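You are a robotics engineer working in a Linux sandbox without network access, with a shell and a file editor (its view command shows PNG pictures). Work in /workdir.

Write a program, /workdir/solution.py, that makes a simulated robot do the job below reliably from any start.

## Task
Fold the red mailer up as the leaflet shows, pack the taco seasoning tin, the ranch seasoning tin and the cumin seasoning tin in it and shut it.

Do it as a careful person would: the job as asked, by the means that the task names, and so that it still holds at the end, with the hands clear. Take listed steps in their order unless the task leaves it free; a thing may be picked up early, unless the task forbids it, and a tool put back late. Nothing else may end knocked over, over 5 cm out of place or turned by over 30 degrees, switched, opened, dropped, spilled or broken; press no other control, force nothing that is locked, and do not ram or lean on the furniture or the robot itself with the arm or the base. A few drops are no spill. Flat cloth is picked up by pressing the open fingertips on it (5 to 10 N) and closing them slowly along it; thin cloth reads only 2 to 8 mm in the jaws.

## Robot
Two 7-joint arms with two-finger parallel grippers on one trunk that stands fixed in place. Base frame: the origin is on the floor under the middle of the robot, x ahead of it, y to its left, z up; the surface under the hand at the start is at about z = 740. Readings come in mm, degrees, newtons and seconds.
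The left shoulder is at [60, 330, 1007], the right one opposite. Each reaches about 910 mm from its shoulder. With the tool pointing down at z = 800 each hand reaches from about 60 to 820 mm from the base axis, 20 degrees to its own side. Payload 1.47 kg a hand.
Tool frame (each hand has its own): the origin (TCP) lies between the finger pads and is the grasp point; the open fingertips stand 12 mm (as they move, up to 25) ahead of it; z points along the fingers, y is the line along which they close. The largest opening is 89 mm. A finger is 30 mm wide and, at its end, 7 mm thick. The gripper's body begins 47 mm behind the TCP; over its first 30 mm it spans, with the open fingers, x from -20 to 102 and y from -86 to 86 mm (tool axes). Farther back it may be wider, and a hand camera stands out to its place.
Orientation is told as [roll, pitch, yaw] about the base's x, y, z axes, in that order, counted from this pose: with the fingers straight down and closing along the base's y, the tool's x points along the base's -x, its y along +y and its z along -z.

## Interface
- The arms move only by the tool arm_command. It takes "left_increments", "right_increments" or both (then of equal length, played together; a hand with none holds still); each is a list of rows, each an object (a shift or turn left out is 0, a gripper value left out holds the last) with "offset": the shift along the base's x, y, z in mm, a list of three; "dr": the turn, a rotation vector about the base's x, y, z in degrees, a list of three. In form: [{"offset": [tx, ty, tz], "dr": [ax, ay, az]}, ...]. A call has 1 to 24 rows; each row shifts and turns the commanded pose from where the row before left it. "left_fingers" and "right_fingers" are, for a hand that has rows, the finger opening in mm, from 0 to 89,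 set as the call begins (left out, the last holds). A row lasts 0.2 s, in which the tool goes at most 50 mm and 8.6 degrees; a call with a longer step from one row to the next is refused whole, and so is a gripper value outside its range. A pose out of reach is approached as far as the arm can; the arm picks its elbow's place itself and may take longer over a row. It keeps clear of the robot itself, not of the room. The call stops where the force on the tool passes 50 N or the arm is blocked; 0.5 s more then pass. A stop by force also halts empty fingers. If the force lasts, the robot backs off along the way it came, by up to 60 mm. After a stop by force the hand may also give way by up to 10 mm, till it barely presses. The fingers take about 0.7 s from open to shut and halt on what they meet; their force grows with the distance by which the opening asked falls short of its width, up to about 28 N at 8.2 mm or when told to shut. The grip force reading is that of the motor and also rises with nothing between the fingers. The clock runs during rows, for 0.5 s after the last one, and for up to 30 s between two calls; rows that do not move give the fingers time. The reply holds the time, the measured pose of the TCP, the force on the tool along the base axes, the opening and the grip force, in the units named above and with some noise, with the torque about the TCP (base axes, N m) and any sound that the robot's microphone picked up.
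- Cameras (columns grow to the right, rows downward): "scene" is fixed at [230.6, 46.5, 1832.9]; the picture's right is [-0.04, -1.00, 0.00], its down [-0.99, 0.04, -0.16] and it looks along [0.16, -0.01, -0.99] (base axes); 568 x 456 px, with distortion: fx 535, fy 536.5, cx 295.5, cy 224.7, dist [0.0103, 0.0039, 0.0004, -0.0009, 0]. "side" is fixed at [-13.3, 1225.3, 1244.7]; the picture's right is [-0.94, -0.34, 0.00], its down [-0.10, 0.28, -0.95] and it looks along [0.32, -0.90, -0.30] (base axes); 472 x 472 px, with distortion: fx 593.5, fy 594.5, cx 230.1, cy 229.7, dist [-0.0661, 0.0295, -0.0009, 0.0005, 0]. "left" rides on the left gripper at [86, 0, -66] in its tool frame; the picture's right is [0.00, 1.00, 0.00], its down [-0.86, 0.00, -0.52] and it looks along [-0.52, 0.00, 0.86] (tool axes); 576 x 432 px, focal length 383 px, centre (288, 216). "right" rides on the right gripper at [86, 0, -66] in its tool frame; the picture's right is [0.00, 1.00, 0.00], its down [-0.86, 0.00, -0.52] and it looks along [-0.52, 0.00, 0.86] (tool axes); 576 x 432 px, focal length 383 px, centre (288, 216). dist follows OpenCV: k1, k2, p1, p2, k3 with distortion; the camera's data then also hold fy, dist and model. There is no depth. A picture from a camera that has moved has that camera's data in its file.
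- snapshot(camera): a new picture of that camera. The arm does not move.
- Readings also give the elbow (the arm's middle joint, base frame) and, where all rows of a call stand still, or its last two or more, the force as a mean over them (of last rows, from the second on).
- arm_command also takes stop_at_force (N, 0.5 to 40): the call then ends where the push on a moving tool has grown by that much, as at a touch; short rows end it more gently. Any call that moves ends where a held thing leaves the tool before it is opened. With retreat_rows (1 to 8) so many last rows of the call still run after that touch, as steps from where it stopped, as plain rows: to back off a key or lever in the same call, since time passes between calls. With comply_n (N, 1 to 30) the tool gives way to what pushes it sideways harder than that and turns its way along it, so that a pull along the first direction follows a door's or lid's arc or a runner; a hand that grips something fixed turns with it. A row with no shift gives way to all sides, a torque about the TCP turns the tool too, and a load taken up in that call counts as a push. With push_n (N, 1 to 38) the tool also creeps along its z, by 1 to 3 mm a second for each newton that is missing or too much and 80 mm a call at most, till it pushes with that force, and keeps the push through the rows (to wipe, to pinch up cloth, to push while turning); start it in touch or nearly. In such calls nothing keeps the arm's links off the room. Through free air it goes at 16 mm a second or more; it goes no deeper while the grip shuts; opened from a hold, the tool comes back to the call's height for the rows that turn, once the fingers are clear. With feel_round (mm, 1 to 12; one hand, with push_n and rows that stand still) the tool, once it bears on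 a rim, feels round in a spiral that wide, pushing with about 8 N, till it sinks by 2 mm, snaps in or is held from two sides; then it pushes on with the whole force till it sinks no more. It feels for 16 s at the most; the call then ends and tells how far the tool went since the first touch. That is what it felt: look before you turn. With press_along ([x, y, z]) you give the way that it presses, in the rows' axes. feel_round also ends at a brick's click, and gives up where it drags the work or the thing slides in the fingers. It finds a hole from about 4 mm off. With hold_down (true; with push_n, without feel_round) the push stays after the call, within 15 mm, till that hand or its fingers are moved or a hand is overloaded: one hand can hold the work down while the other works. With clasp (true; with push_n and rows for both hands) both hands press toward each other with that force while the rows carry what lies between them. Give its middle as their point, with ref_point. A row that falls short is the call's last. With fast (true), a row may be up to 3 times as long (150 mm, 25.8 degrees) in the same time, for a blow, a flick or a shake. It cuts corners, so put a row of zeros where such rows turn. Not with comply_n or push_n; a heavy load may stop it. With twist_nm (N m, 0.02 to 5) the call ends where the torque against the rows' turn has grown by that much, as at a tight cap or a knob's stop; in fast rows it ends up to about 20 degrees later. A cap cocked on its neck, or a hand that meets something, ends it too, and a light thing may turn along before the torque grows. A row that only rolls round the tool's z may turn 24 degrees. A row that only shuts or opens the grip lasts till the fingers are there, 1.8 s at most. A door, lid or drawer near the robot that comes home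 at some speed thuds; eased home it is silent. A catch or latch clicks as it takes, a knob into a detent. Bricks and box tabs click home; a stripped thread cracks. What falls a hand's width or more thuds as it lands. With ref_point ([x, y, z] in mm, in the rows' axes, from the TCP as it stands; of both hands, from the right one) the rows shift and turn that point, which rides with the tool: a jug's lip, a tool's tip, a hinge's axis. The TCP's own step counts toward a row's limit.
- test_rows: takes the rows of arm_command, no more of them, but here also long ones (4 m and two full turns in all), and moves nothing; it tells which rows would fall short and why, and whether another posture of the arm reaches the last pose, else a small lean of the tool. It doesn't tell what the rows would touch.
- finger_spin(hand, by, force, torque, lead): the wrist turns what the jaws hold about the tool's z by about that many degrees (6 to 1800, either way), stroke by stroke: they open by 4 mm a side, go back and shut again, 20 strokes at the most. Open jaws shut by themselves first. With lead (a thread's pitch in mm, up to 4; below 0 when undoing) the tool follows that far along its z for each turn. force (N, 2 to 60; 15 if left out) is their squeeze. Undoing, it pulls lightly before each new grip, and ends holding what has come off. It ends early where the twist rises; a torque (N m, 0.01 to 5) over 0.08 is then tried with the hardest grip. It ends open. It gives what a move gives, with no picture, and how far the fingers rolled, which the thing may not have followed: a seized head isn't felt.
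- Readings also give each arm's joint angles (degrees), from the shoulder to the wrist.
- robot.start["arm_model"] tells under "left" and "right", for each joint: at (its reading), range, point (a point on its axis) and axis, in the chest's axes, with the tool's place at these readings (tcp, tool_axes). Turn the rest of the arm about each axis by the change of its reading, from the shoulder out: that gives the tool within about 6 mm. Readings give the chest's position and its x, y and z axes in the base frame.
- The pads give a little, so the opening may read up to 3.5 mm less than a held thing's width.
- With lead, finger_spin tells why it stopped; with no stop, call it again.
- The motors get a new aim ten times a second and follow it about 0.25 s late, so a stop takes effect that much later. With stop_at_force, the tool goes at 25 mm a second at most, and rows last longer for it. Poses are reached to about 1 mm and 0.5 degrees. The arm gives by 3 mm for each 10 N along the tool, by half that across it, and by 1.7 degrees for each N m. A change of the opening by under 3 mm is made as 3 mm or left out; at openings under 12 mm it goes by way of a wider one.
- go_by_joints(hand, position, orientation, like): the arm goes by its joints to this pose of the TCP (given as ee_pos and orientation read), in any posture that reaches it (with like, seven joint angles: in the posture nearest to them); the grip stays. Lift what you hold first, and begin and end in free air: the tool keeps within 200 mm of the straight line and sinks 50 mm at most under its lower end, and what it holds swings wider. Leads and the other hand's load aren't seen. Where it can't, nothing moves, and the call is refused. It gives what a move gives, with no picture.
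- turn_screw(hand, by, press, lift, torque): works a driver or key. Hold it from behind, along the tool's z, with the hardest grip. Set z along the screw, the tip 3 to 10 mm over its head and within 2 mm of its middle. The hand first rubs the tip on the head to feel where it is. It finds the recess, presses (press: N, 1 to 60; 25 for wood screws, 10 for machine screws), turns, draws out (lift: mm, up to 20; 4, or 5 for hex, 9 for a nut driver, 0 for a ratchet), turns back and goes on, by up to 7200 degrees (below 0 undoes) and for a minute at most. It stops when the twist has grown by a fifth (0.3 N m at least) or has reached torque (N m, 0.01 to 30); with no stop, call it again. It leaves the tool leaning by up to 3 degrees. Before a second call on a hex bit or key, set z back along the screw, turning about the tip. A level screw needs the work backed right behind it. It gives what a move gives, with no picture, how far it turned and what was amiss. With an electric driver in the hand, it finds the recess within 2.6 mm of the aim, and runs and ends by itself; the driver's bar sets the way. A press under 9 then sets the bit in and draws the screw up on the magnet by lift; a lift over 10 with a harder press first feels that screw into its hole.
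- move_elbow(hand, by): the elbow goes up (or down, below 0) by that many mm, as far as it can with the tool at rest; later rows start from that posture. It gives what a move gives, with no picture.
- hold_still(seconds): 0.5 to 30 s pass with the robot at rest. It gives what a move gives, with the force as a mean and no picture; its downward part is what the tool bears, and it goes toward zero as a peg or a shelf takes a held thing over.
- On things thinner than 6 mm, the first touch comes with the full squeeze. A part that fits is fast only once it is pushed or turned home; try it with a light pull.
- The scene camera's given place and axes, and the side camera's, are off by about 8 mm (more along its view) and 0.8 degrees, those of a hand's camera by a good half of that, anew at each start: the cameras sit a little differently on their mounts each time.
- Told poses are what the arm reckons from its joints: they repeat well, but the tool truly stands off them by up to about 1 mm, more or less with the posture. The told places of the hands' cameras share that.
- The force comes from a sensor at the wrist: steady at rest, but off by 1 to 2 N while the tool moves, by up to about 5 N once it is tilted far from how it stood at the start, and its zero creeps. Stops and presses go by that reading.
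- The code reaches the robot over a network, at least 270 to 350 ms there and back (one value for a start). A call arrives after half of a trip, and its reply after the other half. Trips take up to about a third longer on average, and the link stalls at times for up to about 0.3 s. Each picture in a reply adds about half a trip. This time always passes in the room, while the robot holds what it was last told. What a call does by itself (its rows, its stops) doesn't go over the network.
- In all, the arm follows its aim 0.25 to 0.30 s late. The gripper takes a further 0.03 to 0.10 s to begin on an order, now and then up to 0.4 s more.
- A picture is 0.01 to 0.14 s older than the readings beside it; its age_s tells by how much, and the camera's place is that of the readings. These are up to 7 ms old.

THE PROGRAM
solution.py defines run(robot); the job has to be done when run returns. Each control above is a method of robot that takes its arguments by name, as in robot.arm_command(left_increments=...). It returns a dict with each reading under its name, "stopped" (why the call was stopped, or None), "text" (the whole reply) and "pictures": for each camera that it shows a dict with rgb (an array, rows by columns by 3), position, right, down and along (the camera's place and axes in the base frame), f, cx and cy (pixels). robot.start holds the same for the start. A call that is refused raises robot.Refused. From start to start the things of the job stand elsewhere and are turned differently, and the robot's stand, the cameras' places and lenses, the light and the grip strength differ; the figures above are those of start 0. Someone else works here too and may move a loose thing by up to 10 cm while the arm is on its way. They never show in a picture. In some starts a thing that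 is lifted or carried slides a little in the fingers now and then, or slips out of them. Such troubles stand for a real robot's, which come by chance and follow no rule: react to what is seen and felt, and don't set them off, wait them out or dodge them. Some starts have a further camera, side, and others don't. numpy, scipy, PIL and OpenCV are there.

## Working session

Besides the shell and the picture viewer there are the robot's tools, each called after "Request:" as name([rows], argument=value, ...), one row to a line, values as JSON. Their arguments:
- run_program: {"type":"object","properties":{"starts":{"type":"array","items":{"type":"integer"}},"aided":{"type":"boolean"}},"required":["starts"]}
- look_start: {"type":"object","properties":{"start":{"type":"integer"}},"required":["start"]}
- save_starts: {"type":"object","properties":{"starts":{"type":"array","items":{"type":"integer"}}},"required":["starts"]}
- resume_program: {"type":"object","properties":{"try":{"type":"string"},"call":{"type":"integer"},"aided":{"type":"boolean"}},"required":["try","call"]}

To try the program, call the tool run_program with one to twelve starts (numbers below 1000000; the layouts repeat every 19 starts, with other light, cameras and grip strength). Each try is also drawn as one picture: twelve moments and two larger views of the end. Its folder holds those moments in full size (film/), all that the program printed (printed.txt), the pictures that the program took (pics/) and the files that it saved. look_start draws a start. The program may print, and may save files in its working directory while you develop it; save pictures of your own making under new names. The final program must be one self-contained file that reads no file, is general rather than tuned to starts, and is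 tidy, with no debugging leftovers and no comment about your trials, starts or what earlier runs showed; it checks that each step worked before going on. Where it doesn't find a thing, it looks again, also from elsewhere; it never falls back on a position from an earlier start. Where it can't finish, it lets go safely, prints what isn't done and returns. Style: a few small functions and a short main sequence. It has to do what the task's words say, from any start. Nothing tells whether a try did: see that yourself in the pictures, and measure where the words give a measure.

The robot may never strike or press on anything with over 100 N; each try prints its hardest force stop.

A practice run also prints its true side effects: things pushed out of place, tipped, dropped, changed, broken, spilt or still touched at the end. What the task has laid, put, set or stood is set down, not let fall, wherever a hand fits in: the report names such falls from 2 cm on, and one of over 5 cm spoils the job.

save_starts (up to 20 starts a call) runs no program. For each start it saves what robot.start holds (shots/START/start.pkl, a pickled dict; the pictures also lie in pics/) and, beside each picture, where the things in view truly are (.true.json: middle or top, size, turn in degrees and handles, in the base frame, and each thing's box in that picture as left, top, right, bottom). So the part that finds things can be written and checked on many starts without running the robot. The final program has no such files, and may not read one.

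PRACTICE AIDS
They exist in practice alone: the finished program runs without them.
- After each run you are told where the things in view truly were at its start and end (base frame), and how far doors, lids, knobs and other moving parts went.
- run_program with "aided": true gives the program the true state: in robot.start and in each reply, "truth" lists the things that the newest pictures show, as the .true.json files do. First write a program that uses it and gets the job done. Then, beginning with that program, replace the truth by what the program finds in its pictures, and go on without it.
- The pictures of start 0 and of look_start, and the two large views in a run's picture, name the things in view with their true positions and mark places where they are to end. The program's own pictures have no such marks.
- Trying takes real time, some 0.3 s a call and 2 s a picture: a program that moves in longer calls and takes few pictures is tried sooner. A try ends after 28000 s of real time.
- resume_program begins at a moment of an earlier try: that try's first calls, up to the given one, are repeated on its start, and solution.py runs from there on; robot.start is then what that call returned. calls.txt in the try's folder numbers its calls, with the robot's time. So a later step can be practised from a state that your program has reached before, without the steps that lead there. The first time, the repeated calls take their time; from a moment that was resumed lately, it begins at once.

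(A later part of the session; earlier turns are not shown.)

```bash
cd /workdir; ls; cat core.py
```

```text
__pycache__
core.py
dbg.py
e.py
f.sh
fake.py
kin.py
lib.py
m.sh
mk.sh
pics
runs
shots
solution.py
start0
steps.py
t1.py
t2.py
tools.py
v
import numpy as np
from scipy.spatial.transform import Rotation

LEFT, RIGHT = -1, 1
NAME = {LEFT: 'left', RIGHT: 'right'}
X, Y, Z = np.eye(3)
DOWN = np.diag([-1., 1, -1])
TABLE = 740.
STIFF = 2.          # N per mm by which a hand gives way


class Failed(Exception):
    pass


class Stopped(Failed):
    pass


def vec(*a):
    return np.array(a, float)


def unit(v):
    return np.asarray(v, float) / np.linalg.norm(v)


def turn(axis, deg):
    return Rotation.from_rotvec(unit(axis) * deg, degrees=True).as_matrix()


def cs(deg):
    return np.cos(np.radians(deg)), np.sin(np.radians(deg))


def heading(v):
    return np.degrees(np.arctan2(v[1], v[0]))


def wrap(deg, low=-180):
    return (deg - low) % 360 + low


def steps(a, b, size):
    return np.linspace(a, b, 1 + max(1, int(np.ceil(abs(b - a) / size))))[1:]


def tilt(lean):
    return Rotation.from_rotvec([-lean[1], lean[0], 0], degrees=True).as_matrix()


def attitude(az, lean=(0, 0)):
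    """Tool axes: fingers down, camera toward az, the hand's body leaning by lean."""
    return tilt(lean) @ turn(Z, az - 180) @ DOWN


def tip_length(opening):
    return np.sqrt(55 ** 2 - (opening / 2 - 9) ** 2) - 30


class Frame:
    """A frame on the table. A pose in it is [x, y, z of the fingertips' middle, az, lean x, lean y]."""

    def __init__(self, x, y, yaw, side=RIGHT):
        self.origin, self.yaw, self.side = vec(x, y, TABLE), yaw, side
        self.axes = turn(Z, yaw) @ np.diag([side, 1, 1])

    def seen_from(self, side):
        return Frame(*self.origin[:2], self.yaw, side)

    def point(self, p):
        return self.origin + np.asarray(p, float) @ self.axes.T

    def local(self, p):
        return (np.asarray(p, float) - self.origin) @ self.axes

    def pose(self, q):
        az = self.yaw + (q[3] if self.side == RIGHT else 180 - q[3])
        return np.r_[self.point(q[:3]), az, self.axes[:2, :2] @ q[4:6]]


def pose(point, az=0, lean=(0, 0), spot=(0, 0, 0)):
    """The pose that puts a spot on the fingers (given in the upright hand, from the tips' middle) at point."""
    return np.r_[np.asarray(point, float) - tilt(lean) @ np.asarray(spot, float), az, lean]


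class Hand:
    def __init__(self, bot, side):
        self.bot, self.side, self.name = bot, side, NAME[side]
        self.shoulder = vec(60, -330 * side, 1007)
        self.opening = self.read('width')
        self.sync()

    def read(self, what):
        return np.array(self.bot.last[f'{self.name}_{what}'], float)

    def measured(self):
        R = Rotation.from_euler('xyz', self.read('orientation'), degrees=True).as_matrix() @ DOWN
        return self.read('ee_pos'), R

    def tip(self):
        p, R = self.measured()
        return p + R[:, 2] * tip_length(self.read('width'))

    def force(self):
        return self.read('wrist_force')

    def wound(self, q):
        """q with its az counted within the wrist's range, which ends where the camera faces the shoulder."""
        q = np.array(q, float)
        q[3] = wrap(q[3], heading(self.shoulder - q[:3]) % 360 - 360)
        return q

    def sync(self):
        self.sent = p, R = self.measured()
        up = -R[:, 2]
        lean = up[:2] / np.sinc(np.arccos(min(1, up[2])) / np.pi) * 180 / np.pi
        self.aim = self.wound(np.r_[p - up * tip_length(self.opening), heading(tilt(lean).T @ R[:, 0]), lean])

    def tcp(self, q):
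        R = attitude(q[3], q[4:6])
        return q[:3] - R[:, 2] * tip_length(self.opening), R

    def row(self, q):
        (p0, R0), (p1, R1) = self.sent, self.tcp(q)
        self.sent, self.aim = (p1, R1), q
        return {'offset': (p1 - p0).tolist(), 'dr': Rotation.from_matrix(R1 @ R0.T).as_rotvec(degrees=True).tolist()}

    def path(self, poses, mm, deg=8.):
        out, q0, (p0, _) = [], self.aim, self.sent
        for q1 in map(self.wound, poses):
            p1 = self.tcp(q1)[0]
            angle = np.hypot(abs(q1[3] - q0[3]) * 1.03, np.linalg.norm(q1[4:] - q0[4:])) + .25 * min(abs(q1[3] - q0[3]), np.linalg.norm(q1[4:] - q0[4:]))
            n = int(np.ceil(max(np.linalg.norm(p1 - p0) / mm, angle / deg, .5)))
            out += [q0 + (q1 - q0) * (k + 1) / n for k in range(n)]
            q0, p0 = q1, p1
        return out

    def go(self, *poses, **options):
        self.bot.move({self: poses}, **options)

    def shift(self, d, **options):
        self.go(self.aim + np.r_[d, 0, 0, 0], **options)

    def free(self, *poses, **options):
        self.bot.free({self: poses}, **options)


class Bot:
    def __init__(self, robot):
        self.robot, self.last = robot, robot.start
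        self.hands = {side: Hand(self, side) for side in (LEFT, RIGHT)}
        self.box = None

    def move(self, goals, mm=40, opening=None, rest=0, **options):
        """Take the hands through their poses. A stop by force raises Stopped."""
        for hand in goals:
            hand.opening = hand.opening if opening is None else opening
        paths = {hand: hand.path(poses, mm) for hand, poses in goals.items()}
        first, n = 0, max(map(len, paths.values())) + rest
        while first < n:
            call, count = dict(options), min(24, n - first)
            for hand, path in paths.items():
                call[hand.name + '_increments'] = [hand.row(path[min(k, len(path) - 1)]) for k in range(first, first + count)]
                if opening is not None:
                    call[hand.name + '_fingers'] = float(opening)
            self.last = self.robot.arm_command(**call)
            self.note()
            why = self.last['stopped']
            if why:
                for hand in paths:
                    hand.sync()
                raise Stopped(why)
            first += count

    def free(self, goals, rest=1, **options):
        """A move that ends in free air, where the aim can be checked against the reading."""
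        try:
            self.move(goals, rest=rest, **options)
        except Stopped as why:
            if 'held thing' not in str(why):
                raise
            self.move({hand: poses[-1:] for hand, poses in goals.items()}, rest=rest, **options)
        for hand, poses in goals.items():
            hand.sync()
            if np.linalg.norm(hand.aim[:3] - poses[-1][:3]) > 25:
                raise Failed(f'the {hand.name} hand did not get where it was sent')

    def note(self):
        pass
```

```bash
cd /workdir; cat steps.py; cat dbg.py; cat mk.sh
```

```text
HINGE = 1.5
HALF_V, WALL = 61.5, 63.
PAD = 15.5          # half the width of a finger


def park(hand):
    return np.r_[380, -330 * hand.side, TABLE + 260, -90 * hand.side, 0, 0]


def raised(q, dz):
    return q + vec(0, 0, dz, 0, 0, 0)


def moved(q, d):
    return q + np.r_[d, 0, 0, 0]


def at_height(q, z):
    return raised(q, max(0, TABLE + z - q[2]))


def travel(hand, q, z=120, opening=None, via=()):
    hand.free(at_height(hand.aim, z), *via, at_height(q, z), raised(q, 8), q, opening=opening)


def bearing(hand, newton):
    """The shift of aim that makes a hand bear down with so much more force."""
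    return -(Z + .3 * unit((hand.aim[:3] - hand.shoulder) * [1, 1, 0])) * newton / STIFF


def press(bot, hands, newton, gap=5, mm=4):
    """Bear on the card that lies gap below the fingertips."""
    zero = {h: h.force() for h in hands}
    bot.move({h: [raised(h.aim, -gap), moved(raised(h.aim, -gap), bearing(h, .9 * newton))] for h in hands}, mm, rest=1)
    for _ in range(3):
        miss = {h: h.force() - zero[h] - Z * newton for h in hands}
        if all(np.abs(m).max() < 3 + .05 * newton for m in miss.values()):
            break
        bot.move({h: [moved(h.aim, bearing(h, -miss[h][2]) + miss[h] * [1, 1, 0] / STIFF)] for h in hands}, 4, rest=1)
    log(bot, 'press', *hands)


def let_up(bot, hands, height=30):
    bot.free({h: [np.r_[h.tip(), h.aim[3:]], np.r_[h.tip() + Z * 4, h.aim[3:]], np.r_[h.tip() + Z * height, h.aim[3:]]] for h in hands}, mm=25)


def drag(bot, goal):
    box, hands = bot.box, list(bot.hands.values())
    middle = vec(0, 25, 0)
    angle = wrap(goal.yaw - box.yaw)

    def spot(hand, t):
        az = -90 * hand.side + angle * (t - .5)
        centre = box.point(middle) * (1 - t) + goal.point(middle) * t
        return np.r_[centre + 130 * vec(*cs(az), 0), az + 30 * hand.side, 0, 0]
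    bot.free({h: [at_height(h.aim, 50), raised(spot(h, 0), 50), raised(spot(h, 0), 8)] for h in hands}, opening=0, rest=2)
    press(bot, hands, 6)
    n = max(abs(angle) / 4, np.linalg.norm(goal.origin - box.origin) / 12, 2)
    try:
        bot.move({h: [h.aim + spot(h, t) - spot(h, 0) for t in steps(0, 1.2, 1 / n)] for h in hands}, rest=1)
    except Stopped:
        pass
    let_up(bot, hands, 50)


def peel(hand, holder, f, edge, hinge, newton, angles, lean=(0, 0)):
    """Lift a flat panel by friction: push the fingers' narrow side on its edge and take that along the hinge's arc."""
    edge, hinge = vec(*edge, HINGE), vec(*hinge, HINGE)
    push, radius = unit(hinge - edge), np.linalg.norm(hinge - edge)
    travel(hand, f.pose(pose(edge - push * 6 + Z * 2.5, heading(-push), spot=push * PAD)), opening=0, z=50)
    zero, n = hand.force(), f.axes @ push
    hand.go(raised(hand.aim, -5), moved(hand.aim, n * 4 - Z * 5), mm=3)
    ahead, back = 2 + newton / STIFF, newton / 2 / STIFF
    for _ in range(4):
        hand.bot.move({hand: [moved(hand.aim, n * ahead + Z * ((hand.force() - zero)[2] - 1.5) / STIFF)], holder: [moved(holder.aim, -n * back)]}, 3, rest=1)
        log(hand.bot, 'push', hand, holder)
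        ahead, back = (newton + .4 * max(0, (hand.force() - zero)[2]) + (hand.force() - zero) @ n) / STIFF, 0
        if ahead < .8 and (hand.force() - zero)[2] < 6:
            break
    start = hand.aim

    def place(a):
        c, s = cs(a)
        tipped = f.axes[:2, :2] @ lean * np.interp(a, [22, 60], [0, 1])
        ahead = radius * (1 - c) - np.interp(a, [25, 50], [0, newton / STIFF])
        corner = start[:3] + n * (PAD + ahead) + Z * (radius * s - np.interp(a, [0, 25, 55], [0, 3, 14]))
        return pose(corner + n * np.tan(np.radians(-tipped @ n[:2])) * 14, start[3], tipped, n * PAD)
    for a0, a1 in zip([0] + angles, angles):
        hand.go(*map(place, steps(a0, a1, np.degrees((3 if a0 == 0 else 9) / radius))))
        log(hand.bot, f'lift{a1}', hand, holder)
    held = (hand.force() - zero) @ n < -.8
    low = .5 * angles[-1]
    hand.free(*map(place, steps(angles[-1], low, np.degrees(18 / radius))), moved(place(low), -n * (radius * (1 - cs(low)[0]) + 10)), mm=20)
    log(hand.bot, f'peeled {held}', hand, holder)
    return held


def hold(bot, side, spot, az, opening=0, newton=26, z=100, lean=(0, 0)):
    hand = bot.hands[side]
    travel(hand, bot.box.pose(pose((*spot, 8 + abs(lean[0]) / 10), az, lean)), opening=opening, z=z)
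    press(bot, [hand], newton)
    true_box(bot)


def crease_back(bot):
    holder, hand = bot.hands[LEFT], bot.hands[RIGHT]
    f = bot.box
    bot.free({hand: [f.pose(pose((150, 0, 60), 270)), f.pose(pose((26, -146, 50), 270))], holder: [f.pose(pose((-150, 60, 60), 90)), f.pose(pose((-100, 98, 50), 90))]}, opening=0)
    hold(bot, LEFT, (0, 98), 90, z=30, lean=(-16, 0))
    peel(hand, holder, bot.box, (26, -124.5), (26, HALF_V), 9, [10, 45, 76], (0, -28))
    return ang(bot, 'back wall') > 20


def fold_front(bot, most=138, wait=0):
    holder, hand, f = bot.hands[LEFT], bot.hands[RIGHT], bot.box
    ramp = lambda v, z, u=26: f.pose(pose((u, v, z), 270, (0, -32), (0, PAD, 0)))
    hand.free(ramp(-150, 100), ramp(-140, 24), ramp(-107, 24))
    let_up(bot, [holder], 50)
    holder.free(f.pose(pose((10, 28, 55), 165)), f.pose(pose((10, 28, 32), 165)))
    press(bot, [holder], 26, 29, 3.5)
    log(bot, 'down', hand, holder)
    if ang(bot, 'front wall') < 12:
        return False

    def front(a):
        c, s = cs(a)
        r = np.interp(a, [35, 75], [WALL, WALL - 12])
        q = ramp(-HALF_V - r * c - HINGE * s + np.interp(a, [35, 60], [6, 0]), HINGE + r * s - np.interp(a, [35, 60], [12, 0]), np.interp(a, [60, 120], [26, 75]))
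        return raised(q, np.interp(a, [100, 135], [0, 9]))
    for a0, a1 in ((35, 112), (112, 122), (122, 131), (131, most)):
        hand.go(*map(front, steps(a0, a1, 9)), mm=15, rest=1)
        log(bot, f'front{a1}', hand, holder)
    if wait:
        bot.robot.hold_still(seconds=wait); CALLS[0] += 1
    hand.free(*map(front, steps(most, 55, 15)), ramp(-125, 60, 75), f.pose(pose((130, -90, 130), 270)), f.pose(pose((280, 100, 130), 250)), f.pose(pose((280, 130, 130), 0)), f.pose(pose((260, 200, 110), 0, (40, 0))))
    log(bot, 'front set', hand)
    return True


def fold_back(bot, most=138):
    hand, holder = bot.hands[RIGHT], bot.hands[LEFT]
    let_up(bot, [holder], 90)
    hold(bot, LEFT, (-213, 0), 180, opening=80, newton=28, z=90)
    f = bot.box

    def edge(a):
        c, s = cs(a)
        r = np.interp(a, [80, 105], [242, 228])
        return f.pose(pose((72, HALF_V + r * c + 9, r * s - np.interp(a, [25, 60, 90, 120], [24, 12, 8, -12])), 0, (40, 0)))

    def face(r, a):
        c, s = cs(a)
        return f.pose(pose((70, HALF_V + r * c + HINGE * s, HINGE + r * s - HINGE * c), 0, (0, 18), (0, -6, 0)))
    hand.free(moved(edge(22), f.axes @ vec(110, 8, 0)), moved(edge(22), f.axes @ vec(0, 8, 0)))
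    log(bot, 'behind', hand)
    for a0, a1 in ((22, 60), (60, 95), (95, 124)):
        hand.go(*map(edge, steps(a0, a1, 6)))
        log(bot, f'back{a1}', hand, holder)
    hand.go(face(170, 122), face(110, 121), face(60, 120), mm=22)
    log(bot, 'back wall', hand, holder)
    hand.go(*[face(60, a) for a in steps(120, most, 5)], rest=1)
    log(bot, 'back max', hand, holder)
    hand.free(face(60, 120), face(110, 120), face(170, 120), *map(edge, steps(124, 55, 8)), f.pose(pose((230, 190, 160), 0, (40, 0))), f.pose(pose((240, 97, 24), 0, (36, 0))), mm=32)
    log(bot, 'back set', hand)


def fold_ears(bot, side, ends=(1, -1)):
    f, hand = bot.box.seen_from(side), bot.hands[side]
    for end in ends:
        outward = np.array([36, 36, 30, 14, 2, 0]) * (end > 0)
        spots = (142, -36, 24), (142, 0, 24), (136, 22, 24), (115, 32, 24), (85, 31, 20), (68, 20, 14)
        way = [f.pose(pose((u, end * (HALF_V - d), z), 0, (out, -end * inward))) for (u, d, z), out, inward in zip(spots, outward, (0, 0, 0, 0, 8, 13))]
        hand.free(moved(way[0], f.axes @ vec(60, 0, 0)) if end > 0 else at_height(way[0], 80), way[0], opening=0)
        for part in (way[1:3], way[3:5], way[5:]):
            hand.go(*part, mm=12)
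            log(bot, f'ear {end}', hand)
        hand.free(way[4], way[3], f.pose(pose((145, end * 25, 30))), f.pose(pose((145, end * 25, 80))), mm=25)
        log(bot, 'ear set', hand)


def run(robot):
    bot = Bot(robot)
    left, right = bot.hands[LEFT], bot.hands[RIGHT]
    true_box(bot); x = int(bot.box.origin[0])
    bot.free({h: [at_height(h.aim, 200), park(h)] for h in (left, right)})
    edge = {448: 268, 385: 282, 394: 230, 348: 185, 512: 330, 350: 185, 433: 268, 443: 330}[x]
    goal = Frame(edge + (113 if edge >= 290 else 165), 0, -90)
    for _ in range(3):
        if np.linalg.norm(goal.origin - bot.box.origin) < 15 and abs(wrap(goal.yaw - bot.box.yaw)) < 3.5:
            break
        drag(bot, goal)
        true_box(bot); print(bot.box.origin, bot.box.yaw)
    if not crease_back(bot) or not fold_front(bot, 138, 15 * (x == 448)):
        return
    fold_back(bot)
    if ang(bot, 'back wall') < 55:
        return
    let_up(bot, [left], 95)
    hold(bot, LEFT, (-65, 0), 180)
    fold_ears(bot, RIGHT)
    snap(bot)


# ---- debugging aids
import time
T0=time.time(); CALLS=[0]
SHORT={'back wall':'B','front wall':'F','lid':'Lid','tuck flap':'T','outer wall':'o','wall top':'t','inner wall':'i','back ear':'be','front ear':'fe','lid wing':'w'}
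def _note(s):
    CALLS[0]+=1
    x=[l for l in s.last['text'].split('\n') if l and 'joints allow' not in l and not l.startswith(('t:','left_','right_','chest','truth'))]
    x=[l for l in x if not l.startswith('stops so far')]
    if x: print('   TEXT',' | '.join(x)[:230])
    s.tr={t['name']:t for t in s.last.get('truth',[])} or getattr(s,'tr',{})
Bot.note=_note
def truth(b):
    if not hasattr(b,'tr'): b.tr={t['name']:t for t in b.last.get('truth',[])}
    return b.tr
def snap(b,c='scene'):
    r=b.robot.snapshot(camera=c); CALLS[0]+=1
    if 'truth' in r: b.tr={t['name']:t for t in r['truth']}
    return r['pictures'][c]
def log(b,tag,*hands):
    f=lambda v:'('+','.join('%.1f'%x for x in v)+')'; o=[]; B=b.box
    for n,t in sorted(truth(b).items()):
        if 'now' in t and abs(t['now'])>1:
            n=n[11:]; p=''
            for k in('left ','right '):
                if n.startswith(k): p=k[0].upper(); n=n[len(k):]
            o.append(f"{p}{SHORT[n]}={t['now']:.0f}")
    m=truth(b).get('red mailer')
    if m and B:
        d=B.local(m['centre'])-Z
        if abs(d).max()>1.5 or abs(wrap(m['yaw']-B.yaw))>.6 or m['tilt']: o.append('box%s/%.0f/t%s'%(np.round(d).astype(int),wrap(m['yaw']-B.yaw),m['tilt']))
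    for h in b.hands.values():
        q=h.read('joint angles')
        if abs(q[6])>160 or abs(q[5])<15 or q[3]>172 or abs(q[4])>160: o.append(h.name[0]+'q'+str(q.round().astype(int).tolist()))
    print(CALLS[0],'%.0fs'%b.last['t'],tag,*[f"{h.name[0].upper()}{f(B.local(h.tip()))}F{f(h.force()@B.axes)}" for h in hands],*o)
def true_box(b):
    m=truth(b)['red mailer']; b.box=Frame(*m['centre'][:2],m['yaw'])
def ang(b,n): return truth(b).get('red mailer '+n,{}).get('now')
#!/bin/bash
cd /workdir; cat core.py dbg.py steps.py "$@" > solution.py; python3 -m py_compile solution.py
```

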